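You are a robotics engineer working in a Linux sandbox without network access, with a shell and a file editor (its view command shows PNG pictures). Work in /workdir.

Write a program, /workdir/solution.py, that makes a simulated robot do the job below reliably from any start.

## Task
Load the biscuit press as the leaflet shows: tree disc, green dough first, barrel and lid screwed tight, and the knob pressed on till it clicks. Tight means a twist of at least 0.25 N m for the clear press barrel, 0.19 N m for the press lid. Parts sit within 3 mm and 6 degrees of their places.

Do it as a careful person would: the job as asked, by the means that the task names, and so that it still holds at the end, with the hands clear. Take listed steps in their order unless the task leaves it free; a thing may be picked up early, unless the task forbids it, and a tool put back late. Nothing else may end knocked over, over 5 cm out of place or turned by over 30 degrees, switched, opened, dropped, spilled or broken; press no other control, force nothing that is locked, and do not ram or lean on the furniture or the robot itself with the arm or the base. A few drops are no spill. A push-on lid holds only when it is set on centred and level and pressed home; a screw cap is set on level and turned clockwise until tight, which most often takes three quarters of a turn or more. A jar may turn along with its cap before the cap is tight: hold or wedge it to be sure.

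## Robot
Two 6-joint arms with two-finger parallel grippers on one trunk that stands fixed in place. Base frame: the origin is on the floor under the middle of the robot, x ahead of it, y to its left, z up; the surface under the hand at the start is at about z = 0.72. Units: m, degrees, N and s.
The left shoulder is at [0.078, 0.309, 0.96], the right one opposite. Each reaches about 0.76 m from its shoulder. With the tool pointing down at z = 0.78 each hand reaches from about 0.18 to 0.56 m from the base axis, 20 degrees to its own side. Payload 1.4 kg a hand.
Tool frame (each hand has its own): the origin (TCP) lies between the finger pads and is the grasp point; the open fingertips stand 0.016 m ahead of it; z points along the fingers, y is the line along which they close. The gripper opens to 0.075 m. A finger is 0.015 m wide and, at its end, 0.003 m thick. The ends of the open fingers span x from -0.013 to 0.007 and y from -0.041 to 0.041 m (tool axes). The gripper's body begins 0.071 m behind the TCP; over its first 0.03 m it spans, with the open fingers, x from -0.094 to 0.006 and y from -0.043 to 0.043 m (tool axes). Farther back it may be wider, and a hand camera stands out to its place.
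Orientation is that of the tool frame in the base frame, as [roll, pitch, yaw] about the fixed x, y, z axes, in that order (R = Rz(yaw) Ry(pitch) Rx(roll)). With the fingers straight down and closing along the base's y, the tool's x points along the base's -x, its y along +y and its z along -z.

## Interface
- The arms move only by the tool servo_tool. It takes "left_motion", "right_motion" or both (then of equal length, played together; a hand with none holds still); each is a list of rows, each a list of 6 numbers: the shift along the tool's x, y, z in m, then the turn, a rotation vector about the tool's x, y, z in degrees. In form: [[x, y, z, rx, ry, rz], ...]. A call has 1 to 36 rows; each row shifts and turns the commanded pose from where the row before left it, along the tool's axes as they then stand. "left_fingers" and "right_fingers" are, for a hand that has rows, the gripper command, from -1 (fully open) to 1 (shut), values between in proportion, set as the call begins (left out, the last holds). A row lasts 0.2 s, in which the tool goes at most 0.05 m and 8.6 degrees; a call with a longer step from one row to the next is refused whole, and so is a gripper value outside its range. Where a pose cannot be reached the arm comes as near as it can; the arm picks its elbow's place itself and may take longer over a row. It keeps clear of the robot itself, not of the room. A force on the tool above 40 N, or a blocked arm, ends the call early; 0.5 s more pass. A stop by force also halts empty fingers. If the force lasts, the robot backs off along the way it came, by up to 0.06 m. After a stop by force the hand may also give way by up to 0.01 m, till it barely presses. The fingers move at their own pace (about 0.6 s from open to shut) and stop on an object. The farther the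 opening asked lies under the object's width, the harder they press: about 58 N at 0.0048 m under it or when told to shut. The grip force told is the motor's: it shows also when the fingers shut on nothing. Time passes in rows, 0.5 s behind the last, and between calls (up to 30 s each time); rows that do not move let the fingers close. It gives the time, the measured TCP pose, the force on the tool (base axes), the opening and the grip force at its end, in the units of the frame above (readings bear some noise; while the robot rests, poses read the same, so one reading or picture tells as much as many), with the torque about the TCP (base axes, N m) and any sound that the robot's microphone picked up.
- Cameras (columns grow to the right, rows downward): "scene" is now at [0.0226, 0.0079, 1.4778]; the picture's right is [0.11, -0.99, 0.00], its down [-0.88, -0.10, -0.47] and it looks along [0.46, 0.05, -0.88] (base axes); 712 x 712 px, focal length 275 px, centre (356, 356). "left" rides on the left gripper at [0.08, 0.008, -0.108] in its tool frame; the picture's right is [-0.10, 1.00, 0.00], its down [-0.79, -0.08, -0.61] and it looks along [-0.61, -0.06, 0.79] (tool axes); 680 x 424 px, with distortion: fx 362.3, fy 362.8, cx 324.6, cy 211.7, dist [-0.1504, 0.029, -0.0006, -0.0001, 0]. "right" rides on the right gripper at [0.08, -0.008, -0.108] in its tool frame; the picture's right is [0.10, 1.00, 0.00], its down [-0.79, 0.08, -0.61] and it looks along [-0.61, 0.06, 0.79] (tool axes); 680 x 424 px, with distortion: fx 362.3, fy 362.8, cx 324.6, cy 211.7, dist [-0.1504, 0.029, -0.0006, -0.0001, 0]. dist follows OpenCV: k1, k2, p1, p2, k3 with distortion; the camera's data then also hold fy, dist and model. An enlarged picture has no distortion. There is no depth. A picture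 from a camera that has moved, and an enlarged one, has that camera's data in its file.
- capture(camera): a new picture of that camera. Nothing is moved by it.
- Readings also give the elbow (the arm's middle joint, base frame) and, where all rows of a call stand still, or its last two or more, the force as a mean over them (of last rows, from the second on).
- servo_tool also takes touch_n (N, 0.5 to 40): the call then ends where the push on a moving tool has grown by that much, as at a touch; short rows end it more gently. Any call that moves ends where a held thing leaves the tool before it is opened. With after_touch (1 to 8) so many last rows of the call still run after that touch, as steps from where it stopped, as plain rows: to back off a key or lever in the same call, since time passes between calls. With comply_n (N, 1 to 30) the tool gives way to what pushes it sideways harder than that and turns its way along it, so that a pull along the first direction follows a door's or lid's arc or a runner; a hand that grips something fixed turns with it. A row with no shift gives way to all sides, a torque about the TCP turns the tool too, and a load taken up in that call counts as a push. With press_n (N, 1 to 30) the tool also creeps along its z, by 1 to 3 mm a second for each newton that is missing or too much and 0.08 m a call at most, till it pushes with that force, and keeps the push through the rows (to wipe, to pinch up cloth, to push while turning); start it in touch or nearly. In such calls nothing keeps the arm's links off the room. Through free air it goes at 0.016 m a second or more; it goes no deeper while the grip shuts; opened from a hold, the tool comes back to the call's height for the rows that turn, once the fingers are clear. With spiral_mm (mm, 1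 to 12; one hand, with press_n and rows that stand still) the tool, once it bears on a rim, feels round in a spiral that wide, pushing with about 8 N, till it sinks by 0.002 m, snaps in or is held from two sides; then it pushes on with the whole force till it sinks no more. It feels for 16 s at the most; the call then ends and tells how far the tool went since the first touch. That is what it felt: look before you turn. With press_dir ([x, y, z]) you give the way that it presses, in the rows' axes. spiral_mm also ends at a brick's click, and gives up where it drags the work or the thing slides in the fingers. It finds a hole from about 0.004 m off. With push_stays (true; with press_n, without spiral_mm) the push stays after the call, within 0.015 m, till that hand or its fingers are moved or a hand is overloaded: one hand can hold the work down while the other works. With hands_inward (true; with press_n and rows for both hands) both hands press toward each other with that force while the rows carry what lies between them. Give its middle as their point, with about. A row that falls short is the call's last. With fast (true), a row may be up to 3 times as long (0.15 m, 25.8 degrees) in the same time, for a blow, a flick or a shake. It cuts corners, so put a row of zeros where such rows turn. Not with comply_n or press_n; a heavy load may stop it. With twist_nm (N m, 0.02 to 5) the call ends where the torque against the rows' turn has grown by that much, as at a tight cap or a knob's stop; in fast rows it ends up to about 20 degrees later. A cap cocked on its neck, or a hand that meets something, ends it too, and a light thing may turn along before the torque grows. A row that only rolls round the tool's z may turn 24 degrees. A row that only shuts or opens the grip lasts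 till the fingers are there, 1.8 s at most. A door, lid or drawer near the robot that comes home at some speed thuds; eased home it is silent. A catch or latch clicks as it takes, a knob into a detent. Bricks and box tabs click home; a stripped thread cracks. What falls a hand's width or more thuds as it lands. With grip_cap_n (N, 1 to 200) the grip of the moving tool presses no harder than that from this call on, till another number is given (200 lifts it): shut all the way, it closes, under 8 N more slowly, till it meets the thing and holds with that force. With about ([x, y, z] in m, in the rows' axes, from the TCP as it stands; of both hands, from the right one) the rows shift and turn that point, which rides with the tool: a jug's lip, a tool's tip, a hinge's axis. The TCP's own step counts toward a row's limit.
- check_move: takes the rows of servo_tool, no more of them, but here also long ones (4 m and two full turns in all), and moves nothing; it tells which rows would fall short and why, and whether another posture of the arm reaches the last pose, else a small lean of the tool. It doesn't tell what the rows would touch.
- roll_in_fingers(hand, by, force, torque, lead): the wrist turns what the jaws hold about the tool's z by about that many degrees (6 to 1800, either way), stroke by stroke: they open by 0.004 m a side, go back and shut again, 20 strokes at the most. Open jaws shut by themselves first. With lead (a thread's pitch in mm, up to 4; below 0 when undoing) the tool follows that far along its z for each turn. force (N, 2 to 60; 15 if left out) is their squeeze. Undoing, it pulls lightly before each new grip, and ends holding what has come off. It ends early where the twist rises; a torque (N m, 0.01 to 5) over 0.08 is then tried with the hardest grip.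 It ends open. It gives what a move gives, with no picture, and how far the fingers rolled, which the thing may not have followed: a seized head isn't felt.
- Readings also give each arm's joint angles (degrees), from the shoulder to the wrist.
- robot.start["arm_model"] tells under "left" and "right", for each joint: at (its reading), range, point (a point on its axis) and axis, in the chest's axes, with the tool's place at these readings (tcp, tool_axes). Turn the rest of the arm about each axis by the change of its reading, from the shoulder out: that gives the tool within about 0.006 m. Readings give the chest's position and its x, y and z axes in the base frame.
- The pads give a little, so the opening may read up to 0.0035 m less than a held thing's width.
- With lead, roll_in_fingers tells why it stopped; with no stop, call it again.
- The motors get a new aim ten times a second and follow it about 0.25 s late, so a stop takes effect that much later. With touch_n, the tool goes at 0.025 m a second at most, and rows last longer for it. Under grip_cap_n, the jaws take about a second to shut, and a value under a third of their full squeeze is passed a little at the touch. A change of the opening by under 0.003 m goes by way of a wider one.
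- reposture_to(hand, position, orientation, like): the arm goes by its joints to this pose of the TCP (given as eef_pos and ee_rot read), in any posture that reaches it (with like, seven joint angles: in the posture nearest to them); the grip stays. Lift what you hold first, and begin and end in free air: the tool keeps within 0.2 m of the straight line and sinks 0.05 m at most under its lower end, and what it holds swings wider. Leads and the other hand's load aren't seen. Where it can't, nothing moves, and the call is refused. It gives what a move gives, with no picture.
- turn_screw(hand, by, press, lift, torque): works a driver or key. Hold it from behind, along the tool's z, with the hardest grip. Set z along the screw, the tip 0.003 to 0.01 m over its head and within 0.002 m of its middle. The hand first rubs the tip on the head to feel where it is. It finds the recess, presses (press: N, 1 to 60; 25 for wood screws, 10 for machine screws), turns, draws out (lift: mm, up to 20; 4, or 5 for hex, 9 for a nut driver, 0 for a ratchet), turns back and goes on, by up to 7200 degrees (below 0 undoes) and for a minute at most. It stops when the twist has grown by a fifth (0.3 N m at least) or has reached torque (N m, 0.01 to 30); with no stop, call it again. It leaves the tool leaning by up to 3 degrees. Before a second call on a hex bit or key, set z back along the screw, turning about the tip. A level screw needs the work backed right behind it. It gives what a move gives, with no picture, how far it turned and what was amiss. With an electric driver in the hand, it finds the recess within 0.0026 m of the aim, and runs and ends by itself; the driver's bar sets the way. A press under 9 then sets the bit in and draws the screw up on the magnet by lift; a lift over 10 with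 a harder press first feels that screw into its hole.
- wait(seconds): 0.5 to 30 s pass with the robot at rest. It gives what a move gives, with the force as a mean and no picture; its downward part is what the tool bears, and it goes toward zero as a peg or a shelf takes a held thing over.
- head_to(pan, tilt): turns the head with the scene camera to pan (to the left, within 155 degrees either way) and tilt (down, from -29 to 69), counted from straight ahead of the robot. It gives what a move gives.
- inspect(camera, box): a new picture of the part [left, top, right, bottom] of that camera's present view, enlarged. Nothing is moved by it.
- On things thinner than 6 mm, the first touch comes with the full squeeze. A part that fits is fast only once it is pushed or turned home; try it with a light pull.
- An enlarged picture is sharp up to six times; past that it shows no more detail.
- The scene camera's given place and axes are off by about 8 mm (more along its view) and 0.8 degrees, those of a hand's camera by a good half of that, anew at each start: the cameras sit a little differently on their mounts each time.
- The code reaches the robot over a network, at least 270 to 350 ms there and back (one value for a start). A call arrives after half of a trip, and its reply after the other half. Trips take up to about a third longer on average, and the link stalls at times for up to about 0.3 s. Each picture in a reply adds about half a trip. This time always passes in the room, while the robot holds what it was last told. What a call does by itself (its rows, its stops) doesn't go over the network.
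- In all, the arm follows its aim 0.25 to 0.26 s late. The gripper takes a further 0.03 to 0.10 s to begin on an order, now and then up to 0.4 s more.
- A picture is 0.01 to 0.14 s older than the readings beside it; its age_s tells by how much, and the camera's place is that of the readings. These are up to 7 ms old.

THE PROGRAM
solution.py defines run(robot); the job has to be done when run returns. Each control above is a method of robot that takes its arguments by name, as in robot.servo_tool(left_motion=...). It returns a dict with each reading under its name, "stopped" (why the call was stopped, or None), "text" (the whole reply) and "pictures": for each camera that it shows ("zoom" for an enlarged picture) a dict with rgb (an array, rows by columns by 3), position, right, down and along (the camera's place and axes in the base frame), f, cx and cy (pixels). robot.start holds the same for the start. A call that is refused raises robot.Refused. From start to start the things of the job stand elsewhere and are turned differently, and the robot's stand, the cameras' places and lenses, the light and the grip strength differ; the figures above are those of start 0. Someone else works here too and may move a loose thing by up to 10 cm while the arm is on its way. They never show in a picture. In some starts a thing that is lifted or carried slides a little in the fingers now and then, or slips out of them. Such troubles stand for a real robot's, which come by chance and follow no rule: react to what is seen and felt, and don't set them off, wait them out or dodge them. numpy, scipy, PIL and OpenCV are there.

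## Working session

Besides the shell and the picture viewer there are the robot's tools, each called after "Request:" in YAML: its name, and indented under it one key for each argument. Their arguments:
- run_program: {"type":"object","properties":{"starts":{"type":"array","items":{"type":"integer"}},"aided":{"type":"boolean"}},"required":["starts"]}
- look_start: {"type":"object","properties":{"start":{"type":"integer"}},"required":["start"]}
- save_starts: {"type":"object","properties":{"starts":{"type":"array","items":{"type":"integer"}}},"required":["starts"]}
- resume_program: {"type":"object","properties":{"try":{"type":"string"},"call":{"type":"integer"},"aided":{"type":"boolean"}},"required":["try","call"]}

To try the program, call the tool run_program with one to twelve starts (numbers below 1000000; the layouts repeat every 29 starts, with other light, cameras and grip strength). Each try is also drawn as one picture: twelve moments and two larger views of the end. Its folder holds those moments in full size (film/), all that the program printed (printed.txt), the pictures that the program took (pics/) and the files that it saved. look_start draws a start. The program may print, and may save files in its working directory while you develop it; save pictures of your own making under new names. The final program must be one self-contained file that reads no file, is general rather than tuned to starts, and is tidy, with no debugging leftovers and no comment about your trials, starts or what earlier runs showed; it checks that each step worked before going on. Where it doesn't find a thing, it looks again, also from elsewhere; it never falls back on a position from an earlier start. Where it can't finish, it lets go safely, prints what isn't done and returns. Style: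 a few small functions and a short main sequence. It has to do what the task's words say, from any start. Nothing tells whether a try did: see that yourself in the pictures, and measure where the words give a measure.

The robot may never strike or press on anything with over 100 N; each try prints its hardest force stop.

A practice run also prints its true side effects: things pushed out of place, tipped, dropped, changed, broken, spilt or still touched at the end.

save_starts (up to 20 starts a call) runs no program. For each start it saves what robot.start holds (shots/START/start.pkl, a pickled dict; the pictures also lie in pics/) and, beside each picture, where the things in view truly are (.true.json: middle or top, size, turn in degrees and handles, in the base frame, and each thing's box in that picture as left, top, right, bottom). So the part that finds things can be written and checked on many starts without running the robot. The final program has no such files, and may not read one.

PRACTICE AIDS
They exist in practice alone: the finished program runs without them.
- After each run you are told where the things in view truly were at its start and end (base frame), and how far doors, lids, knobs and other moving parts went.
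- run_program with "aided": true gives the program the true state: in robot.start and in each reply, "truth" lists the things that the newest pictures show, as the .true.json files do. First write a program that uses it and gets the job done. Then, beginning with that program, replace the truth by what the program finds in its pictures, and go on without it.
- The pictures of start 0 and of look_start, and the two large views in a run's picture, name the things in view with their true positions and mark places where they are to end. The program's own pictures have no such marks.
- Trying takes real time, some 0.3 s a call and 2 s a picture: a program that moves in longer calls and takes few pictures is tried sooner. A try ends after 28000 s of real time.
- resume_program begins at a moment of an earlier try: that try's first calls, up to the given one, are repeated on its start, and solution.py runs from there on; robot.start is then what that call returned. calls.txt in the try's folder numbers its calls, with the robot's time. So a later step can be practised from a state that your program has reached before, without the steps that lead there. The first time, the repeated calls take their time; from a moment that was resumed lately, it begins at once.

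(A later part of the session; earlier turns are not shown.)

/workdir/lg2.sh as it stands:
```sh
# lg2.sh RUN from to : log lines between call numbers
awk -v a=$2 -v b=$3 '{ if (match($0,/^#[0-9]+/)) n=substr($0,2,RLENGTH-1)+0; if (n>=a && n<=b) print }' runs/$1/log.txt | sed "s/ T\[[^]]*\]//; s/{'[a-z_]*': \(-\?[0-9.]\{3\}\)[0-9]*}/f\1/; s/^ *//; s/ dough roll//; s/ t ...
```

```bash
cd /workdir; ls; python3 dev/sm.py 065 | head -120
```

```text
__pycache__
both.sh
dev
go.sh
lg.sh
lg2.sh
mk.sh
mkx.sh
pics
runs
shots
sm.sh
solution.py
src
start0
tmp
065_start80 | foo r15down | tre l20 x3 z13.(-1.3,-0.9,t0.4,m0.97) | bar r15 
   !!@95 !! DROPPED barrel | bar r45down | bar r15 x3 z20.8 | T z20.6 z20.7 z19.3 z17.8 z16.3 [46 30] z16.3 [40 51] z16.3 | gre l30 x3 z16. | cre r30 x3 z50. | plu r45down | plu r5 <457:stopped in row 13 (right hand): the held thing left the tool; the commanded p> 
   !!@457 the held thing left the tool; the commanded pose is now the measured o | plu r115down | plu r60down | plu r15 x3 z85.4 | lid r15 x7 z109.7 | T z110. z109.7 z108.1 z106.6 [44] z105.1 [52 57] z105.3 | kno r25 x3 z165.7(0.2,-1.5,t0.8,m0.96) 
   !!@786 !! done real 1958 cpu 128
065_start81 | foo l15down | tre l15 x2 z13.2 | bar 
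   !!@78 !! there is no room to grip the barrel | bar r25down 
   !!@101 !! DROPPED barrel | bar r85down | bar r55down | bar r15 x3 z20.9 | T z20.6 z20.8 z19.4 z17.8 z16.4 [39 55] z16.2 | gre l30 x3 z16. | cre l15 x3 z50. | plu r15 x4 z85.2 | lid r30 x14 z109.4 | T z109.9 z109.4 z108. z106.5 z105.1 [61 47] z105. | kno l15 x5 z165.2 
   !!@728 !! done real 1909 cpu 134
065_start83 | foo 
   !!@19 !! the foot is not seen where it should be | foo r15down | tre l20 x3 z13.4 | bar l40down 
   !!@103 !! DROPPED barrel | bar 
   !!@117 !! the barrel is the other way round | bar l40down | bar l15 x6 z20.7 | T z20.6 z20.8 z19.2 z17.8 z16.3 [40 38] z16.2 | gre l25 x5 z16. | cre r15 x4 z50. | plu r5 x3 z85.3 | lid r30 x7 z109.3 | T z109.8 z109.5 z108.1 z106.5 [27] z105. [43 45] z105. | kno r30 x7 z165.3(0.7,1.3,t0.6,m0.96) 
   !!@705 !! done real 1909 cpu 162
065_start106 | foo 
   !!@20 !! the foot is not seen where it should be | foo r15down | tre l20 x3 z12.9 | bar r45down 
   !!@115 !! DROPPED barrel | bar 
   !!@129 !! there is no room to grip the barrel | bar 
   !!@140 !! there is no room to grip the barrel | bar 
   !!@149 !! there is no room to grip the barrel | bar 
   !!@159 !! there is no room to grip the barrel | lid r15down | bar 
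   !!@199 !! there is no room to grip the barrel | kno r30down <228:stopped in row 5 (right hand): the force on the tool passed its limit at 40 N> 
   !!@228 the force on the tool passed its limit at 40 N (the readings are from  r30down | bar r105down | bar r65down | bar r15 x3 z20.9 | T z20.5 z20.7 z19.2 z17.8 z16.2 [55 48] z16.2 | gre r30 x3 z16. | cre r15 x3 z50. | plu r15 x3 z85.5 | lid r15 x7 z109.3 | T z109.8 z109.6 z108.2 z106.6 [28] z105.1 [66 55] z105. | kno r25 x4 z165.4 
   !!@854 !! done real 2427 cpu 252
065_start107 | foo 
   !!@19 !! the foot is not seen where it should be | foo l15down | tre l15 x2 z13.2 | bar l35down 
   !!@104 !! DROPPED barrel | bar l85down | bar l60down | bar 
   !!@168 !! the barrel is the other way round | bar l125down | bar l60down | bar l0 x4 z20.8 | T z20.7 z20.9 z19.4 z18. z16.5 [50 45] z16.4 | gre l15 x3 z16. | cre l25 x3 z50. | plu r15 x3 z85.2 | lid r15 x8 z109.5 | T z110.1 z109.5 z108. z106.5 [33] z105.1 [51 58] z105. | kno r30 x4 z165.4 
   !!@757 !! done real 2085 cpu 167
065_start108 | foo 
   !!@26 !! the fingers missed the foot | foo r35down | tre l15 x2 z13. | bar r30down 
   !!@110 !! DROPPED barrel | bar l95down | bar l65down <159:stopped in row 7 (left hand): the held thing left the tool; the commanded pos> 
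   !!@159 the held thing left the tool; the commanded pose is now the measured o | bar 
   !!@172 !! the barrel is the other way round | bar l60down | bar l10 x3 z20.8 | T z20.6 z20.8 z19.3 z17.9 z16.3 [52 50] z16.2 | gre l20 <376:stopped in row 10 (left hand): the held thing left the tool; the commanded po> 
   !!@376 the held thing left the tool; the commanded pose is now the measured o | gre l10 x3 z16. | cre r30down | cre l5 x3 z50. | plu r30down | plu l10 x3 z85.5 | lid l35 x7 z109.2 | T z110. z109.6 z108.4 z106.9 [36] z105.4 [57 56] z105. | kno r15down <786:stopped in row 5 (right hand): the force on the tool passed its limit at 40 N> 
   !!@786 the force on the tool passed its limit at 40 N (the readings are from  r15down | kno l20 x3 z165.3 
   !!@840 !! done real 2035 cpu 172
065_start109 | foo l0down | tre l15 x4 z13.3 | bar r15 
   !!@95 !! DROPPED barrel 
   !!@140 !! the barrel is not seen in its place 
   !!@276 !! out of time 
   !!@280 load barrel, tighten barrel, load green, load cream, load plunger, loa real 2874 cpu 1344
065_start111 | tre l15 x2 z13.4 | bar l15 
   !!@60 !! DROPPED barrel | bar l55down | bar r0 <114:stopped in row 11 (right hand): the held thing left the tool; the commanded p> 
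   !!@114 the held thing left the tool; the commanded pose is now the measured o <121:short: row 1 (row 1: joint 6 at its end (1 is at the shoulder); short by 0.> | bar 
   !!@133 !! the barrel is the other way round <142:short: row 1 (row 1: joint 6 at its end (1 is at the shoulder); short by 0.> | bar l105down | bar l65down | bar l15 x3 z21. | T 
   !!@243 !! the is not where it was | T z20.6 z20.8 z19.4 z17.8 z16.4 [60 39] z16.2 | gre l25 x3 z16. | cre l25 x3 z50. | plu l55down | plu r5 x3 z84.4 | lid r30 x7 z109.2 | T z110.1 z109.5 z108.3 z106.4 [32] z105.2 [42 48] z104.9 | kno r15 x4 z165.2 
   !!@783 !! done real 2021 cpu 175
065_start112 | foo r0down | tre l30 x2 z13.3 | bar l40down 
   !!@97 !! DROPPED barrel | bar l125down <118:stopped in row 16 (left hand): the held thing left the tool; the commanded po> 
   !!@118 the held thing left the tool; the commanded pose is now the measured o | bar 
   !!@127 !! the barrel is not where it seemed to be | bar l95down | bar l50down <173:stopped in row 7 (left hand): the held thing left the tool; the commanded pos> 
   !!@173 the held thing left the tool; the commanded pose is now the measured o | bar l45down | bar l15 x3 z20.8 | T z20.6 z20.8 z19.3 z17.8 z16.3 [37 43] z16.3 [55 59] z16.3 | gre 
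   !!@394 !! the green is not seen where it should be | gre l25 x3 z16. | cre r10 x3 z50. | plu r15 x4 z84.8 | lid r30 x8 z109.5 | T z109.8 z109.6 z108.2 z106.5 [33] z105.2 [56 44] z105. | kno r30 x3 z165.3(0.5,1.5,t0.6,m0.94) 
   !!@779 !! done real 1980 cpu 158
065_start114 | foo 
   !!@23 !! the foot is not seen where it should be | foo r10down | tre l15 x2 z13. | bar r10 
   !!@107 !! DROPPED barrel | bar r105down | bar r65down | bar r15 x3 z20.9 | T z20.7 z20.8 z19.3 z17.8 z16.4 [59 65] z16.4 <335:short: row 1 (row 1: the arm would meet the robot's body; short by 0.008 m > | gre <342:short: row 1 (row 1: the arm would meet the robot's body; short by 0.011 m > l30 x3 z16. | cre l40down | cre l35 x5 z50. | plu r15 x7 z85.3 | lid r15 x8 z109.7 | T z109.9 z109.8 z108.4 z106.8 z105.4 [47 52] z105.4 <748:short by 0.007 m and 0.0 degrees)> <749:short: row 1, 3, 5, 6, 7, 8, 9, 10, 11, 12, 13 (row 1: joint 4 at its end (> <750:short by 0.014 m and 4.0 degrees)> | kno r15 x4 z165.4 
   !!@798 !! done real 2072 cpu 162
065_start115 | foo r15down | tre l15 x2 z13.2 | bar r40down 
   !!@97 !! DROPPED barrel | bar 
   !!@114 !! the barrel is the other way round | bar l85down | bar l55down | bar l15 x4 z20.9 | T z20.6 z20.9 z19.5 z17.8 z16.4 [52 61] z16.3 | gre r25 x3 z16. | cre l20 x3 z50. | plu r15 x6 z85.1 | lid r15 x9 z109.7 | T z110.2 z109.4 z107.9 z106.5 [27] z105. [56 50] z105. | kno r40 x8 z165.5 
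   !!@739 !! done real 1979 cpu 152
065_start116 | foo r15down <26:stopped in row 7 (right hand): the held thing left the tool; the commanded po> 
   !!@26 the held thing left the tool; the commanded pose is now the measured o | foo r15down | tre l15 x4 z13.2 | bar l40down <121:stopped in row 7 (left hand): the held thing left the tool; the commanded pos> 
   !!@121 the held thing left the tool; the commanded pose is now the measured o | bar l35down | bar l10 x3 z20.8 | T z20.7 z20.9 z19.5 z17.9 z16.5 [42 50] z16.3 | gre l40 x6 z16. | cre l15 x3 z50. | plu r15 x3 z85.3 | lid r30 x9 z109.5 | T z110. z109.8 z108.3 z106.9 [38] z105.3 [52 53] z105.1 | kno l45 x5 z165.3(0.1,-1.5,t0.1,m0.86) 
   !!@725 !! done real 1829 cpu 120
```

```bash
cd /workdir; cp -r src tmp/src_v12; wc -l src/*.py; cat src/7_job.py
```

```text
   92 src/1_geometry.py
  150 src/2_shapes.py
  218 src/3_vision.py
  229 src/4_hand.py
  134 src/5_plan.py
  243 src/6_bench.py
  450 src/7_job.py
 1516 total
# ---------------------------------------------------------------- picking up and setting down

Grip = namedtuple("Grip", "score hand held pose")


def find(view, guess, spread, others=()):
    body = seek(view, guess, spread, others)
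    if not body.seen:
        raise Trouble(f"the {body.shape.name} is not seen where it should be")
    return body


def rise(part):
    """How far above its grip the fingers are clear of a part."""
    upright = part.shape.height - FITS[part.shape].tips + 0.018
    return upright if part.axis[2] > 0.8 else part.shape.radius + 0.025


def leans(goal):
    """The angles between tool and part that may suit a goal."""
    if goal.axis[2] < 0.5:
        return [sign * lean for lean in range(45, 176, 10) for sign in (-1, 1)]
    return range(0, LEANS.get(goal.shape, 45) + 1, 5) if goal.base[2] > TABLE + 0.015 else range(-65, 66, 5)


def best_grip(bench, hands, goals):
    """The hand, grip and first viewpoint that suit both the part's place and one of its goals."""
    part, options = bench.parts[goals[0].shape], []
    on_press = norm(flat(goals[0].base - bench.press.base)) < MM
    posts, around = bench.posts(part.shape), bench.posts(part.shape, FOOT if on_press else None)
    for hand in hands:
        for lean in leans(goals[0]):
            held = gripped(part.shape, lean)
            pick, pose = approach(hand, held, part, rise(part), part.base, posts)
            put = max(delivery(hand, held, goal, around)[0] for goal in goals) if pick > 0 else pick
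            options.append(Grip(min(pick, put) + (pick + put) / 4 - min(abs(lean - 15), 60) / 8, hand, held, pose))
    for grip in sorted(options, key=lambda grip: -grip.score):
        if grip.score < 0 or not grip.hand.meets_robot(pose_for(grip.held, grip.hand.own(part), grip.pose[1])):
            return grip
    return grip._replace(score=-np.inf)


def check_load(hand, view, others=()):
    """Measures anew how the part sits in the fingers. It may have slid, but it has to be midway between them."""
    held = find(view, hand.load, 0.02, others).seen_from(hand.pose)
    if abs(held.at((PAD - held.base) @ held.axis)[1]) > 2.5 * MM:
        raise Trouble(f"the {held.shape.name} is not seen between the fingers")
    hand.held = held


def come_to_part(bench, grip):
    """Goes to where the hand sees the part, and returns the part as that hand sees it."""
    hand, known = grip.hand, bench.parts[grip.held.shape]
    travel(hand, grip.pose, bench.posts(), opening(known.shape))
    view = hand.look([hand.own(known)], 0.03 + hand.unsure)
    part = seek(view, likeliest(view, seek(view, hand.own(known), 0.03 + hand.unsure)), 0.01)
    if not part.seen or proof(view, part) < 0.95:
        bench.vain.append(known)
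        raise Trouble(f"the {part.shape.name} is not where it seemed to be")
    if angle(part.axis, UP) < 10:
        part = hand.level(part, 1.0)
    hand.compare(part, known)
    bench.parts[known.shape] = centred(part.shape, known.middle, part.axis, part.match)
    if angle(part.axis, known.axis) > 30:
        raise Trouble(f"the {part.shape.name} lies another way")
    return part


def look_closely(bench, hand, part):
    """Measures a part from just above it; returns the part."""
    view = hand.look([part], 0.012)
    part = find(view, part, 0.02)
    if part.shape is BARREL and wrong_way(view, part):
        bench.parts[BARREL] = bench.parts[BARREL].reversed
        raise Trouble("the press barrel is the other way round")
    return part


def fetch(bench, grip, goals):
    """Picks a part up."""
    shape, hand, part = grip.held.shape, grip.hand, come_to_part(bench, grip)
    grip = best_grip(bench, [hand], goals)
    if grip.score < 0:
        raise Trouble(f"there is no room to grip the {shape.name}")
    p, R = pose_for(grip.held, part, grip.pose[1])
    travel(hand, (p + UP * rise(part), R), bench.posts(shape))
    part = look_closely(bench, hand, part)
    p, R = pose_for(grip.held, part, R)
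    hand.settle((p + UP * rise(part), R), (6, 6, 20), 2, PAD)
    hand.settle((p, R), (2.5, 2.5, 1.5), 6, PAD)
    hand.fingers(0)
    if not hand.grips(shape):
        raise Trouble(f"the fingers missed the {shape.name}")
    part = part.seen_from(hand.pose)
    hand.held = Body(shape, part.base * [1, 0, 1], unit(part.axis * [1, 0, 1]))
    del bench.parts[shape]


def let_go(hand):
    hand.go(hand.pose)
    hand.fingers(WIDEST)
    if hand.grips(hand.held.shape):
        hand.fingers(0)
        raise Trouble("the fingers have no room to open")
    hand.held = None


def stands(bench, hand, part):
    """Upright goals on free spots. A part that stands already needs no choice of them."""
    spots = bench.free_spots(part.shape, hand)
    return [Body(part.shape, place) for place in spots[:1 if part.axis[2] > 0.8 and not hand.held else None]]


def perches(bench, hand, part):
    """Goals on any free spot. A squat part may be let go leaning away from the hand: it rocks upright."""
    tilts = (0, 20) if part.shape.height < 2 * part.shape.radius else (0,)
    return [resting(part.shape, -facing(heading(hand.outward(place)), -tilt)[:, 2]).carried((place, np.eye(3)))
            for place in bench.free_spots(part.shape, hand) for tilt in tilts]


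def beds(bench, hand, part, tilt=None):
    """Goals on free spots where the part lies so that a hand can turn it on toward upright from there."""
    tilt, posts = tilt or max(TILTS[part.shape][-1], 90), bench.posts(part.shape)
    axes = [turn(UP * yaw) @ turn([0, tilt, 0]) @ UP for yaw in range(0, 360 if tilt < 180 else 1, 20)]
    goals = [resting(part.shape, axis).carried((place, np.eye(3)))
             for place in bench.free_spots(part.shape, hand) for axis in axes]
    held = gripped(part.shape, tilt - (28 if part.shape is BARREL and tilt < 180 else 44))
    scores = [max(approach(either, held, goal, rise(goal), goal.base, posts)[0] for either in bench.hands)
              for goal in goals]
    return [goal for goal, score in zip(goals, scores) if score >= min(max(scores), 25)]


def headstands(bench, hand, part):
    return beds(bench, hand, part, 180)


def set_down(bench, hand, goals=None):
    """Sets the part that a hand holds down at one of the goals, or else on any free spot."""
    lean = angle(hand.held.axis, -UP) * (hand.held.shape in TILTS)
    places = stands if lean < 52 else perches if lean < 72 else beds if lean < 150 else headstands
    goals = goals or places(bench, hand, hand.load)
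    goal = max(goals, key=lambda goal: delivery(hand, hand.held, goal, bench.posts())[0])
    _, pose = delivery(hand, hand.held, goal, bench.posts())
    p, R = pose_for(hand.held, hand.own(goal), pose[1])
    travel(hand, (p + UP * 0.025, R), bench.posts())
    with suppress(Trouble):
        check_load(hand, hand.look([hand.load], 0.01))
    p, R = pose_for(hand.held, hand.own(goal), R)
    hand.nudge((p - UP * 0.005, R), free=False)
    let_go(hand)
    bench.parts[goal.shape] = goal
    bench.placed.append(goal)


def move(bench, shape):
    """Stands the part on a free spot, or else lays it there, or else moves what is in its way. Tells what was moved."""
    part, fixed, moved = bench.parts[shape], (shape, DISC, STAR, HEART), [body.shape for body in bench.placed]
    near = [body for body in bench.parts.values() if body.shape not in fixed and norm(body.middle - part.middle) < 0.2]
    near.sort(key=lambda body: norm(body.middle - part.middle) - body.shape.height + moved.count(body.shape))
    for body in [part] + near:
        if body.shape is FOOT and BARREL in bench.loaded:
            return shift_press(bench, bench.retreat(part))
        up = body.axis[2]
        for places in [stands, perches] if up > 0.8 else [stands, perches, beds] if up > -0.5 else [beds, headstands]:
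            goals = {hand: places(bench, hand, body) for hand in bench.hands}
            grip = max((best_grip(bench, [hand], goals[hand]) for hand in bench.hands), key=lambda grip: grip.score)
            if grip.score > 0:
                fetch(bench, grip, goals[grip.hand])
                set_down(bench, grip.hand, goals[grip.hand])
                return body.shape
    raise Trouble(f"there is no room to grip the {shape.name}")


# ---------------------------------------------------------------- at the press

# The rims that each part has to pass, in mm: height on the press, play, depth to which it is led past.
RIMS = {DISC: [], BARREL: [(25.8, 1.3, 4)], GREEN_ROLL: [(114.3, 1.6, 10)], CREAM_ROLL: [(114.3, 1.6, 10)],
        PLUNGER: [(114.3, 0.9, 8)], LID: [(169, 1.6, 6), (155, 1.0, 8), (114.3, 1.0, 4)], KNOB: [(177.6, 1.1, 4)]}
TIGHT = {BARREL: 0.25, LID: 0.19}   # N m
DRAG = 0.12                         # N m that the wrist's friction may add to a twist


def on_axis(press, shape, height):
    """The part with its underside at that height of the press."""
    return Body(shape, press.at(height), press.axis)


def offset(part, press):
    """How far a part's underside is from the press's axis, and how high up the press."""
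    height = (part.base - press.base) @ press.axis
    return norm(part.base - press.at(height)), height


def come_to_press(bench, hand, pose):
    """Goes to a pose from which the hand sees the whole press, and returns the press as that hand sees it."""
    travel(hand, pose, bench.posts())
    press, load = hand.own(bench.press), [hand.load] if hand.held else []
    view = hand.look([press, *load], 0.02 + hand.unsure)
    if hand.held:
        check_load(hand, view)
    foot = seek(view, press._replace(shape=FOOT), 0.035 + hand.unsure, load)
    press = hand.level(find(view, foot._replace(shape=press.shape), 0.02, load), 0.5)
    hand.compare(press, bench.press)
    return press


def sight(hand, press):
    """Measures the held part and the press in one picture; returns the press."""
    view = hand.look([press, hand.load], 0.008)
    check_load(hand, view, [press])
    return find(view, press, 0.02, [hand.load])


def hover(hand, press, R, height, play, bias=0.0):
    """Holds the part at that height and no farther than play from the axis, or from a line that is bias beside it."""
    for _ in range(8):
        p, R = pose_for(hand.held, on_axis(press, hand.held.shape, height), R)
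        hand.settle((p + bias, R), (0.8 * play / MM, 0.8 * play / MM, 2.5), 8, hand.held.base)
        press = sight(hand, press)
        if offset(hand.load, press._replace(base=press.base + bias))[0] < play:
            break
    return press


def pass_rim(hand, press, R, rim, play, depth):
    """Lowers the part past a rim by depth. Whenever it lands on the rim, the next aim is more to the other side."""
    bias = np.zeros(3)
    for _ in range(7):
        press = hover(hand, press, R, rim + 0.004, play, bias)
        p, R = pose_for(hand.held, on_axis(press, hand.held.shape, rim - depth - 0.003), R)
        hand.nudge((p + bias, R), 0.004, free=False)
        press = sight(hand, press)
        if offset(hand.load, press)[1] < rim - depth / 2:
            return press
        bias = 0.7 * bias + 0.8 * MM * unit(flat(press.at(rim) - hand.load.base))
        hand.nudge((hand.pose[0] + UP * 0.008, hand.pose[1]))
        press = sight(hand, press)
    raise Trouble(f"the {hand.held.shape.name} does not go in")


def click(hand):
    """Presses the knob down, harder and harder, till it is heard to snap on."""
    p, R = hand.pose
    for push in (10, 20, 30):
        hand.go((p - UP * 0.008, R), 0.01, push=push)
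        if "snap" in hand.reply["text"] or "click" in hand.reply["text"]:
            return
    raise Trouble("the knob does not click")


def put_in(bench, hand):
    """Brings the held part into the press, lets go and checks how it sits."""
    shape = hand.held.shape
    pose = delivery(hand, hand.held, on_axis(bench.press, shape, FITS[shape].mouth), bench.posts(FOOT))[1]
    press, R = come_to_press(bench, hand, pose), pose[1]
    hand.nudge(pose_for(hand.held, on_axis(press, shape, FITS[shape].mouth + 0.018), R), 0.015)
    press = sight(hand, press)
    for rim in RIMS[shape]:
        press = pass_rim(hand, press, R, *np.array(rim) * MM)
    if shape is DISC:
        tips = (FINGERTIP - hand.held.base) @ hand.held.axis
        press = hover(hand, press, R, FITS[DISC].mouth + 0.005 - tips.min(), MM)
    if shape is PLUNGER:
        hand.nudge(pose_for(hand.held, on_axis(press, shape, FITS[shape].seat + 0.002), R), free=False)
    if shape is KNOB:
        click(hand)
    let_go(hand)
    with suppress(Trouble):
        return check_seat(bench, hand, press, shape)
    return look_down(bench, hand, shape)


def dough_in(view, roll):
    """How clearly the colour of a roll in the barrel stands out along its top edge; 1 or more is very clearly."""
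    points, normals, kinds = roll.contour(view.eye, MM)
    top = (kinds == OUTLINE) & ((points - roll.middle) @ roll.axis > 0.012) & view.shows(points)
    steps = np.arange(2, 6)[:, None, None] * MM * normals
    inner, outer = (sample(view.rgb, view.pixels(points + side * steps)).mean(0) + 10 for side in (-1, 1))
    tint = np.log(inner / outer) @ ((-5, 10, -5) if roll.shape is GREEN_ROLL else (7, 0, -7))
    return np.median(np.r_[tint[top], 0])


def measure(view, press, shape):
    """A part that has been put into the press. In the barrel, a roll is known by its colour, the plunger by height."""
    part = on_axis(press, shape, FITS[shape].seat + THREADS.get(shape, 0) / 2)
    if shape in ROLLS:
        return part._replace(match=dough_in(view, part))
    if shape is PLUNGER:
        part = search(view, part, np.outer(np.arange(-10, 31) * MM, press.axis), MM, [press])
        return fit(view, part, MM, (MM, 1), [press])
    return seek(view, part, 0.012, [press])


def check_seat(bench, hand, press, shape):
    """Measures how a part sits in the press, and books it in if it sits right; returns the press and the part."""
    press = press._replace(shape=Stack([part for part in bench.loaded.items() if part[0] is not shape]))
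    low, high = FITS[shape].seat, FITS[shape].seat + THREADS.get(shape, 0)
    view = hand.look([press, on_axis(press, shape, high)], 0.01)
    press = find(view, press, 0.02, [on_axis(press, shape, low)])
    part = measure(view, press, shape)
    aside, height = offset(part, press)
    if not part.seen or aside > 2.5 * MM or angle(part.axis, press.axis) > 5 or not low - 0.003 < height < high + 0.003:
        raise Trouble(f"the {shape.name} is not seen in its place")
    bench.loaded[shape] = height
    return press, part


def flatten(hand, press):
    """Pats a disc that may lean in the foot down with the fingertips, drawing them inward; across, then along."""
    start = hand.pose
    for R in (turn(-90 * UP) @ start[1], start[1]):
        for width, height in ((38, 50), (38, 17), (29, 6), (20, -4), (20, 50)):
            hand.fingers(width * MM)
            hand.nudge((press.at(height * MM) - R @ FINGERTIP.mean(0), R), free=False)
    hand.nudge(start)
    hand.fingers(WIDEST)


def come_above(bench, hand, shape):
    """Goes straight above the place of a part; returns the press as seen from there."""
    R = facing(heading(hand.outward(bench.press.base)) + 90)
    above = max(FITS[shape].seat + 0.07, FITS[shape].mouth)
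    return come_to_press(bench, hand, pose_for(gripped(shape, 0), on_axis(hand.own(bench.press), shape, above), R))


def look_down(bench, hand, shape):
    """Checks a part from straight above; returns the press and the part."""
    press = come_above(bench, hand, shape)
    if shape is DISC:
        flatten(hand, press)
    return check_seat(bench, hand, press, shape)


def stroke(hand, push):
    """Grips and, bearing down, turns half a turn clockwise or till the thread ends; returns the twists at its end."""
    hand.fingers(0)
    (p, R), twists = hand.pose, []
    for degrees in range(0, 181, 30):
        pose = p, turn(-degrees * UP) @ R
        hand.go(pose, 0.015, push=push)
        twists += [twist for twist in hand.read("wrist_torque")[2:] if degrees and twist > 2 * DRAG]
        if len(twists) > 1:
            break
    hand.go(pose, 0.015)
    return twists


def tighten(bench, shape):
    """Screws the part down from above, bearing on it so that the foot stands still till the thread is tight."""
    hand, held, twists = bench.by_reach(FOOT)[0], gripped(shape, 0), []
    (press, part), R = look_down(bench, hand, shape), hand.pose[1]
    for _ in range(9):
        hand.nudge(pose_for(held, on_axis(press, shape, bench.loaded[shape] + 0.002), R), 0.015)
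        press, part = check_seat(bench, hand, press, shape)
        if sum(twist > TIGHT[shape] + DRAG for twist in twists) > 1 and bench.loaded[shape] < FITS[shape].seat + MM:
            return True
        hand.settle(pose_for(held, part._replace(axis=press.axis), R), (2, 2, 2), 5)
        start = hand.pose
        twists += stroke(hand, (30 if shape is BARREL else 26) + 2 * min(len(twists), 3))
        press = press._replace(base=np.r_[press.seen_from(start).carried(hand.pose).base[:2], press.base[2]])
        hand.held = held
        let_go(hand)
        hand.go((hand.pose[0], turn(-90 * UP) @ start[1]))
    raise Trouble(f"the {shape.name} does not get tight")


def shift_press(bench, place):
    """Grips the loaded press from above and sets it down at a place close by."""
    hand, way = bench.by_reach(FOOT)[0], flat(place - bench.press.base)
    press = come_above(bench, hand, LID)
    p, R = pose_for(gripped(LID, 0), on_axis(press, LID, FITS[LID].seat - 0.006), hand.pose[1])
    hand.settle((p, R), (2, 2, 2), 5)
    hand.fingers(0)
    for shift in (UP * 0.012, way + UP * 0.012, way - UP * 0.003):
        hand.nudge((p + shift, R), free=False)
    hand.go(hand.pose)
    hand.fingers(WIDEST)
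    bench.parts[FOOT] = Body(FOOT, place)
    bench.placed.append(bench.parts[FOOT])


# ---------------------------------------------------------------- the job

def set_out(bench, shape):
    """Stands the foot where there is room and both hands reach it."""
    if bench.holder:
        moved = bench.holder.held.shape
        set_down(bench, bench.holder)
        return moved is shape
    return bench.handy() or move(bench, shape) is shape


def load(bench, shape):
    """Puts a part into the press, or does what has to come first: frees the hand, makes room, stands the part up."""
    goal, hand = on_axis(bench.press, shape, FITS[shape].mouth), bench.holder
    if hand and (hand.held.shape is not shape or delivery(hand, hand.held, goal, bench.posts(FOOT))[0] < 0
                 or angle(hand.held.axis, -UP) > LEANS.get(shape, 45) + 12):
        return set_down(bench, hand)
    if not hand and shape not in bench.parts:
        return look_down(bench, bench.by_reach(FOOT)[0], shape)
    if not hand:
        grip = best_grip(bench, bench.hands, [goal])
        if grip.score < 0:
            move(bench, shape)
            return False
        fetch(bench, grip, [goal])
    return put_in(bench, bench.holder)


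def dare(bench, action, *arguments):
    """The result of an action; if it goes wrong, says how and gives None."""
    try:
        return action(bench, *arguments)
    except (Trouble, bench.robot.Refused, ValueError, LookupError, cv2.error) as trouble:
        print(trouble)


def work(bench, step, shape, afresh):
    """Looks at the table and works on a step; to begin afresh, it only sets down what is held."""
    bench.survey(shape)
    return set_down(bench, bench.holder) if afresh and bench.holder else step(bench, shape)


def persist(bench, step, shape):
    """Works on a step till it is done, coming from other sides after a failure; tells whether it got done."""
    for attempt in range(16):
        for hand in bench.hands:
            hand.failed = hand.failed + hand.bound if attempt else []
        if dare(bench, work, step, shape, attempt % 4 == 3):
            return True
    return False


def withdraw(bench):
    """Sets down whatever is still held and takes the hands clear."""
    for hand in bench.hands:
        for _ in range(3):
            if hand.held:
                dare(bench, set_down, hand)
            dare(bench, Bench.park, hand)


def run(robot):
    bench = Bench(robot)
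    steps = [(set_out, FOOT), (load, DISC), (load, BARREL), (tighten, BARREL), (load, GREEN_ROLL), (load, CREAM_ROLL),
             (load, PLUNGER), (load, LID), (tighten, LID), (load, KNOB)]
    while steps and persist(bench, *steps[0]):
        del steps[0]
    withdraw(bench)
    print("not done: " + ", ".join(f"{step.__name__} {shape.name}" for step, shape in steps) if steps else "done")
```

```bash
cd /workdir; sh lg2.sh 065_start106 218 236 | cut -c1-330; echo ------; sh lg2.sh 065_start108 776 794 | cut -c1-330
```

```text
#220 r [458.2 12. 740.4] F[0 0 1] w68.0 g0 
#221 r [458. 11.6 739.8] F[0 0 2] w36.5 g52 f1.0 |knob [460, 19, 733] y-74.0 t0
== set_down 
#223 r [345.8 -197.5 905.7] F[2 2 0] w36.5 g52 |knob [348, -191, 900] y-64.0 t0
#225 r [345.5 -199.7 761.] F[-1 0 2] w36.5 g52 |knob [348, -192, 755] y-64.0 t0
see@226 plunger knob [355.4 -187.8 739.6] a[-0.2 0.3] m0.98 d [0.3 -0. 0.3]
#228 r [344.6 -200.5 738.9] F[0 0 0] w36.5 g52 stops so far: 1, the hardest at 40 N stopped in row 5 (right hand): the force on the tool passed its limit at 40 N (the rea
!! stopped in row 5 (right hand): the force on the tool passed its limit at 40 N (the readings are from after the stop); the commanded pose is now the measured one
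#230 r [389.2 -383.4 860.4] F[-2 1 -1] w36.5 g52 stops so far: 1, the hardest at 40 N |knob [395, -385, 853] y-98.0 t2
#231 head_to |knob [395, -385, 854] y-98.0 t1
survey@233 green145 cream156 plunger155 star149 heart150 foot130 barrel125 lid144
== set_down 
#235 r [347.8 -200.7 903.5] F[0 -1 0] w36.5 g52 stops so far: 1, the hardest at 40 N |knob [351, -195, 898] y-64.0 t0
------
#777 r [378.5 -359.4 745.2] F[-1 0 1] w67.7 g0 
#778 r [380.2 -360.2 745.8] F[1 0 0] w67.7 g0 
#779 r [380. -360.7 745.7] F[0 0 0] w36.4 g60 f1.0 
== set_down 
#781 r [383.9 -219.8 812.1] F[-2 -2 0] w36.4 g60 |knob [387, -223, 800] y-121.0 t1
#783 r [384.3 -218.4 769.9] F[-1 -1 0] w36.4 g60 |knob [387, -221, 758] y-121.0 t0
see@784 plunger knob [378.3 -223.1 745.3] a[0.4 0.] m1.00 d [-0. 0.1 0.7]
#786 r [384.8 -218.5 745.2] F[0 0 2] w36.4 g60 stops so far: 1, the hardest at 40 N stopped in row 5 (right hand): the force on the tool passed its limit at 40 N (the rea
!! stopped in row 5 (right hand): the force on the tool passed its limit at 40 N (the readings are from after the stop); the commanded pose is now the measured one
#788 r [405.3 -378. 860.7] F[0 0 -2] w36.4 g60 stops so far: 1, the hardest at 40 N |knob [406, -375, 848] y-147.0 t1
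#789 r [409.3 -378.7 870.] F[2 0 -2] w36.4 g60 stops so far: 1, the hardest at 40 N |knob [410, -376, 857] y-148.0 t1
#790 head_to |knob [411, -376, 858] y-148.0 t1
survey@792 star148 heart144 foot171
== set_down 
#794 r [336. -129.4 930.1] F[2 1 0] w36.4 g60 stops so far: 1, the hardest at 40 N |knob [339, -135, 917] y-91.0 t1
```

```bash
cd /workdir; cat src/4_hand.py
```

```text
# ---------------------------------------------------------------- an arm

WIDEST = 0.075
JOINT_RANGES = np.array([(-148, 62), (-88, 118), (30, 165), (-88, 88), (8, 172), (-118, 118)])
FRICTION = np.array([0.3, 0.75, 0.55, 0.4, 0.35, 0.35])  # degrees by which friction lets a joint trail its aim
STIFFNESS = np.radians([80, 80, 80, 10, 10, 10])         # N m per degree
MISREAD = np.array([0.2, 0.2, 0.2, 3.0, 3.0, 3.0])       # degrees by which a joint's reading may be off
FINGERTIP = np.array([(-6, 0, 16), (7, 0, 16)]) * MM     # its corners in the tool frame
FINGER_EDGES = [((7, 2.75, 14.5), (7, 7.5, -12)), ((7, 7.5, -12), (7.2, 14.8, -30)), ((5, 0.26, 16), (-6, 0.26, 16)),
                ((6.5, 0.8, 15.5), (6.5, 1.7, 15.5)), ((-6, 0.26, 16), (-30.5, 0.68, -15))]   # mm, y from the pad


def forward(sign, q):
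    """The tool pose of the left (sign 1) or right arm; the joints' axes; the TCP's way per radian of each."""
    axes = [(0, 0, -sign), (0, 1, 0), (0, 1, 0), (0, 1, 0), (0, 0, sign), (-sign, 0, 0)]
    links = [(0.02, 0, 0), (0, 0, 0.264), (0.245, 0, 0.06), (0.074, 0, 0), (0, 0, 0), (0.1663, 0, -0.044)]
    p, R, hinges = np.array([0.06, 0.3 * sign, 0.96]), np.eye(3), []
    for axis, link, degrees in zip(np.array(axes), links, q - [0, 0, 90, 0, 90, 0]):
        hinges.append((p, R @ axis))
        R = R @ turn(axis * degrees)
        p = p + R @ link
    places, axes = np.array(hinges).transpose(1, 0, 2)
    return (p, R @ turn([0, 90, 0])), axes, np.cross(axes, p - places)


def joints(sign, p, R):
    """The joint angles for one or many tool poses; NaN when out of reach."""
    wrist = p - R @ [0.044, 0, 0.1663] - [0.06, 0.3 * sign, 0.96]
    swivel = np.arctan2(wrist[..., 1], wrist[..., 0])
    local = Rotation.from_rotvec(-swivel[..., None] * UP) * Rotation.from_matrix(R @ turn([0, -90, 0]))
    pitch, yaw, roll = local.as_euler("YZX").T
    x, z = norm(wrist[..., :2]) - 0.02 - 0.074 * np.cos(pitch), wrist[..., 2] + 0.074 * np.sin(pitch)
    upper, lower = 0.264, np.hypot(0.245, 0.06)
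    with np.errstate(invalid="ignore"):
        bend = np.arccos((x * x + z * z - upper ** 2 - lower ** 2) / (2 * upper * lower))
    shoulder = np.arctan2(x, z) - np.arctan2(lower * np.sin(bend), upper + lower * np.cos(bend))
    elbow = bend + np.arctan2(0.06, 0.245)
    return np.degrees([-sign * swivel, shoulder, elbow, pitch - shoulder - elbow + np.pi / 2,
                       sign * yaw + np.pi / 2, -sign * roll]).T


def fit_fingers(view, width):
    """The camera's pose in the tool frame, from how it sees the fingers, and the share of their edges that fits."""
    ends = np.array(FINGER_EDGES) * MM + [0, width / 2, 0]
    start, end = np.concatenate([ends, ends * [1, -1, 1]]).transpose(1, 0, 2)
    points = np.concatenate([start + (end - start) * share for share in np.linspace(0.05, 0.95, 12)])
    normals = unit(np.cross(np.tile(end - start, (12, 1)), points - view.eye))
    contour = points, normals, np.full(len(points), OUTLINE)
    shifts = grid([0.012, 0.014, 0.024], [MM, MM, 2 * MM]) @ view.R.T
    view.eye = view.eye - shifts[agreement(view, contour, shifts, None, 2.5).argmax()]
    for reach in (7, 5, 3, 2, 2):
        shift, twist, match = snap(view, contour, view.eye, reach, (0.02, 0.2), np.zeros(3))
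        view.eye, view.R = view.eye - shift, turn(-twist) @ view.R
    return (view.eye, view.R), match


class Hand:
    """An arm with its gripper and camera. Its angles are the readings plus offsets that the camera finds."""

    def __init__(self, robot, side):
        self.robot, self.side, self.sign = robot, side, 1 if side == "left" else -1
        self.reply, self.lens = robot.start, robot.capture(camera=side)["pictures"][side]
        (p, R), (eye, axes) = self.reading, camera_pose(self.lens)
        self.mount, self.mount_match = ((eye - p) @ R, R.T @ axes), 0.0   # the camera's pose in the tool frame
        self.offsets, self.doubt = np.zeros(6), np.diag(MISREAD ** 2)     # true less read angles; their covariance
        self.aim, self.trail = self.angles, FRICTION   # the commanded angles; how far each joint lags behind them
        self.drift, self.unsure = np.zeros(3), 0.03    # where it sees things less where the head does; how far off
        self.bound, self.failed = [], []               # the orientation it last set out for; those that led to trouble
        self.held = None                               # the part in the fingers, in the tool frame

    def read(self, name):
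        return np.array(self.reply[f"{self.side}_{name}"])

    @property
    def reading(self):
        return self.read("eef_pos"), Rotation.from_euler("xyz", self.read("ee_rot"), degrees=True).as_matrix()

    @property
    def angles(self):
        return joints(self.sign, *self.reading) + self.offsets

    @property
    def pose(self):
        return self.pose_at(self.angles)

    @property
    def width(self):
        return float(self.read("gripper_width"))

    @property
    def load(self):
        return self.held.carried(self.pose)

    def pose_at(self, q):
        return forward(self.sign, q)[0]

    def leeway(self, q):
        """The degrees left to the nearest joint limit."""
        low, high = JOINT_RANGES.T + self.offsets
        return np.nan_to_num(np.minimum(q - low, high - q).min(-1), nan=-90)

    def outward(self, point):
        """The level way from the shoulder to a point."""
        return flat(point - [0.06, 0.3 * self.sign, 0])

    def line(self, start, end, step):
        return [joints(self.sign, *pose) for pose in between(start, end, step)]

    def follow(self, path, width=None):
        """Leads the aim through a list of joint angles."""
        if not np.isfinite(path).all():
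            raise Trouble("a pose is out of reach")
        poses = [self.pose_at(self.aim - self.offsets)]
        for q in path:
            poses += between(poses[-1], self.pose_at(q - self.offsets), 0.048, 8.4)
        rows = [row(start, end) for start, end in zip(poses, poses[1:])]
        fingers = {} if width is None else {self.side + "_fingers": max(1 - 2 * float(width) / WIDEST, -1.0)}
        for k in range(0, len(rows), 36):
            motion = {self.side + "_motion": rows[k:k + 36]}
            verdict = self.robot.check_move(**motion)["text"] if len(rows) > 2 else ""
            if any(float(m) > 0.015 or float(d) > 5 for m, d in re.findall(r"by ([\d.]+) m and ([\d.]+) deg", verdict)):
                raise Trouble("a pose is out of reach")
            self.reply = self.robot.servo_tool(**motion, **fingers)
            if self.reply["stopped"]:
                self.aim = self.angles
                raise Trouble(self.reply["stopped"])
            self.aim = joints(self.sign, *poses[:k + 37][-1]) + self.offsets
        if self.held and width is None and not self.grips(self.held.shape):
            raise Trouble(f"the {self.held.shape.name} has slipped")

    def meets_robot(self, pose):
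        """Whether the arm would be held back by the robot's body at a pose, or a little nearer to the body."""
        q = joints(self.sign, pose[0] - [0.004, 0, 0], pose[1])
        rows = [row(self.pose_at(self.aim - self.offsets), self.pose_at(q - self.offsets))]
        verdict = self.robot.check_move(**{self.side + "_motion": rows})["text"]
        return "body" in verdict and "another posture" not in verdict

    def fingers(self, width):
        self.follow([self.aim], width)

    def solve(self, pose):
        q = joints(self.sign, *pose)
        if self.leeway(q) < -4:
            raise Trouble("a pose is out of reach")
        return q

    def go(self, pose, step=0.02, push=0.0):
        """Moves the aim in a line. With push, it ends so that the soft joints bear down with that many N."""
        q = self.solve(pose)
        q = q - push * forward(self.sign, q)[2][:, 2] / STIFFNESS
        self.follow(self.line(self.pose_at(self.aim), self.pose_at(q), step))

    def nudge(self, pose, step=0.008, free=True):
        """A straight move that leads each joint, from the outset, by as much as its friction makes it trail."""
        before, gap, q = self.angles, self.aim - self.angles, self.solve(pose)
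        way = np.clip((q - before) / (0.7 * FRICTION), -1, 1)
        lead = np.clip(gap + way * np.maximum(self.trail - np.sign(way) * gap, 0), -1.3 * self.trail, 1.3 * self.trail)
        start = before + 0.2 * gap + 0.8 * lead
        self.follow([start, *self.line(self.pose_at(start), self.pose_at(q + lead), step)])
        if free:
            self.learn(np.sign(way) * ((self.angles - before) * way > 0.25))

    def learn(self, way):
        """After a free move in which the joints last turned that way: corrects what is known of aim and friction."""
        gap = np.clip(self.aim - self.angles, -2 * self.trail, 2 * self.trail)
        surplus = way * gap - abs(way) * self.trail
        self.aim = self.angles + gap - 0.25 * way * surplus
        self.trail = np.clip(self.trail + 0.1 * surplus, 0.5 * FRICTION, 2 * FRICTION)

    def settle(self, pose, within, tries, point=(0, 0, 0), step=0.008):
        """Nudges till a point of the tool frame is within so many mm (x, y, z) of its goal, or something resists."""
        for _ in range(tries):
            p, R = self.pose
            if norm((pose[0] - p + (pose[1] - R) @ point) / within) < MM and norm(turn_of(R.T @ pose[1])) < 1.5:
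                break
            self.nudge(pose, step)
            if self.read("force")[2] > 18:
                break

    def zoom(self, points, margin):
        """An enlarged picture of points that are given in the tool frame."""
        v, lens = (points - self.mount[0]) @ self.mount[1], self.lens
        depth, size = np.maximum(v[:, 2:], 0.05), np.array(lens["rgb"].shape[1::-1])
        xy = np.concatenate([(v[:, :2] + k * margin) / depth for k in (-1, 1)])
        uv = xy * (1 + lens["dist"][0] * np.minimum(norm(xy)[:, None] ** 2, 1)) * lens["f"] + [lens["cx"], lens["cy"]]
        low, high = np.clip([uv.min(0), uv.max(0)], 0, size)
        half = size / 2 * max(*((high - low) / size), 0.17)
        middle = np.clip((low + high) / 2, half, size - half)
        box = [int(x) for x in (*(middle - half), *(middle + half))]
        return self.robot.inspect(camera=self.side, box=box)["pictures"]["zoom"]

    def look(self, bodies, margin):
        """A view that takes in the bodies and a margin around them."""
        (p, R), camera = self.pose, chain(self.pose, self.mount)
        points = np.concatenate([body.contour(camera[0], 8 * MM)[0] for body in bodies])
        return View(self.zoom((points - p) @ R, margin), camera, (p, R, self.width))

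    def calibrate(self):
        """Finds where the camera truly sits, unless that is known already."""
        if self.mount_match < 0.8:
            view = View(self.zoom(np.zeros((1, 3)), 0.042), self.mount)
            self.mount, self.mount_match = max(fit_fingers(view, self.width), (self.mount, self.mount_match),
                                               key=lambda fitted: fitted[1])

    def own(self, body):
        """A body that the head has seen, where this hand expects it."""
        return body._replace(base=body.base + self.drift)

    def level(self, seen, blur):
        """Learns the offsets from an upright body whose tilt was measured to `blur` degrees; returns it as now seen."""
        pose, axes, _ = forward(self.sign, self.angles)
        H, P = axes[:, :2].T, self.doubt + np.diag((0.08 * MISREAD) ** 2)
        tilt, weight = turn_of(swing(seen.axis, UP))[:2], np.linalg.inv(H @ P @ H.T + np.eye(2) * blur ** 2)
        gain = P @ H.T @ weight * (seen.match > 0.55) / max(tilt @ weight @ tilt / 16, 1)
        self.offsets, self.aim, self.doubt = self.offsets + gain @ tilt, self.aim + gain @ tilt, P - gain @ H @ P
        return seen.seen_from(pose).carried(self.pose)

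    def compare(self, seen, known):
        """Learns the drift from a body that hand and head have both seen, unless it has been moved in between."""
        change, limit = seen.middle - self.own(known).middle, 0.028 + self.unsure
        if norm(change) > limit:
            self.drift = self.drift + unit(change) * 0.008
            raise Trouble(f"the {seen.shape.name} is not where it was")
        self.drift, self.unsure = self.drift + change, 0.0

    def grips(self, shape):
        return abs(self.width + 2 * MM - FITS[shape].width) < 4 * MM
```

```bash
cd /workdir; cat lg2.sh; cat mk.sh; ls dev | head -150 | tr '\n' ' '; ls runs | tail -30; ls runs/065_start106; grep -n -A14 "== set_down" runs/063_start*/printed.txt | head -60 | cut -c1-220
```

```text
# lg2.sh RUN from to : log lines between call numbers
awk -v a=$2 -v b=$3 '{ if (match($0,/^#[0-9]+/)) n=substr($0,2,RLENGTH-1)+0; if (n>=a && n<=b) print }' runs/$1/log.txt | sed "s/ T\[[^]]*\]//; s/{'[a-z_]*': \(-\?[0-9.]\{3\}\)[0-9]*}/f\1/; s/^ *//; s/ dough roll//; s/ t[0-9]*\.[0-9] / /" | cut -c1-${4:-170}
cat src/[1-9]*.py dev/dbg0.py dev/dbg1.py $1 > solution.py
python3 -m py_compile solution.py
bar1.py bar2.py bar3.py bar4.py bar5.py bar6.py base0.py body1.py bundle.py cal.py cal2.py cal3.py cal4.py cal5.py crop.py ctl.py dbg0.py dbg1.py dr.py e1.py e2.py e3.py e4.py e5.py e6.py e7.py ed.py fake.py finger.py fl.sh kinfit.py lib.py ls.py mklay.py mont.py plot.py r1.py raw.py rings.py s1.py shape.py sheet.py sm.py sv.py sv2.py t1.py t10.py t100.py t11.py t12.py t13.py t14.py t15.py t16.py t17.py t18.py t19.py t2.py t20.py t21.py t22.py t23.py t24.py t25.py t26.py t27.py t28.py t29.py t3.py t30.py t31.py t4.py t40.py t41.py t42.py t43.py t44.py t45.py t5.py t50.py t51.py t52.py t6.py t7.py t70.py t71.py t72.py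 t73.py t74.py t75.py t76.py t77.py t78.py t79.py t8.py t80.py t81.py t82.py t83.py t9.py t90.py t91.py t92.py t93.py t94.py t95.py t96.py t97.py t98.py t99.py tw.py un.py vis0.py x0.py x1.py x2.py x3.py xbody.py xdrop.py xdrop2.py xdrop3.py xdrop4.py xdrop5.py xend.py xgo.py xlid.py xoff.py xshift.py xviews.py y0.py y1.py y2.py y3.py 063_start52
063_start54
063_start55
063_start56
063_start84
063_start85
064_start113
064_start48
064_start49
064_start51
064_start53
064_start57
064_start77
064_start78
064_start79
064_start80
064_start82
064_start86
065_start106
065_start107
065_start108
065_start109
065_start111
065_start112
065_start114
065_start115
065_start116
065_start80
065_start81
065_start83
calls.txt
film
film.png
log.txt
pics
printed.txt
replies.pkl
solution.py
v011.pkl
v016.pkl
v020.pkl
v025.pkl
v030.pkl
v034.pkl
v043.pkl
v053.pkl
v057.pkl
v061.pkl
v071.pkl
v074.pkl
v083.pkl
v085.pkl
v088.pkl
v093.pkl
v100.pkl
v106.pkl
v124.pkl
v130.pkl
v135.pkl
v141.pkl
v146.pkl
v150.pkl
v155.pkl
v160.pkl
v165.pkl
v171.pkl
v177.pkl
v185.pkl
v194.pkl
v200.pkl
v205.pkl
v212.pkl
v218.pkl
v226.pkl
v233.pkl
v238.pkl
v247.pkl
v254.pkl
v259.pkl
v272.pkl
v282.pkl
v286.pkl
v292.pkl
v304.pkl
v313.pkl
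v318.pkl
v322.pkl
v330.pkl
v333.pkl
v336.pkl
v339.pkl
v342.pkl
v347.pkl
v350.pkl
v351.pkl
v354.pkl
v379.pkl
v404.pkl
v430.pkl
v447.pkl
v454.pkl
v457.pkl
v475.pkl
v479.pkl
v483.pkl
v494.pkl
v497.pkl
v503.pkl
v506.pkl
v509.pkl
v514.pkl
v518.pkl
v523.pkl
v532.pkl
v535.pkl
v539.pkl
v542.pkl
v545.pkl
v553.pkl
v556.pkl
v561.pkl
v579.pkl
v583.pkl
v587.pkl
v594.pkl
v597.pkl
v607.pkl
v610.pkl
v615.pkl
v620.pkl
v625.pkl
v644.pkl
v649.pkl
v653.pkl
v659.pkl
v662.pkl
v665.pkl
v668.pkl
v670.pkl
v673.pkl
v676.pkl
v679.pkl
v682.pkl
v687.pkl
v694.pkl
v695.pkl
v698.pkl
v723.pkl
v747.pkl
v772.pkl
v788.pkl
v795.pkl
v802.pkl
v819.pkl
v823.pkl
v827.pkl
v833.pkl
v836.pkl
v839.pkl
v843.pkl
v846.pkl
v852.pkl
```

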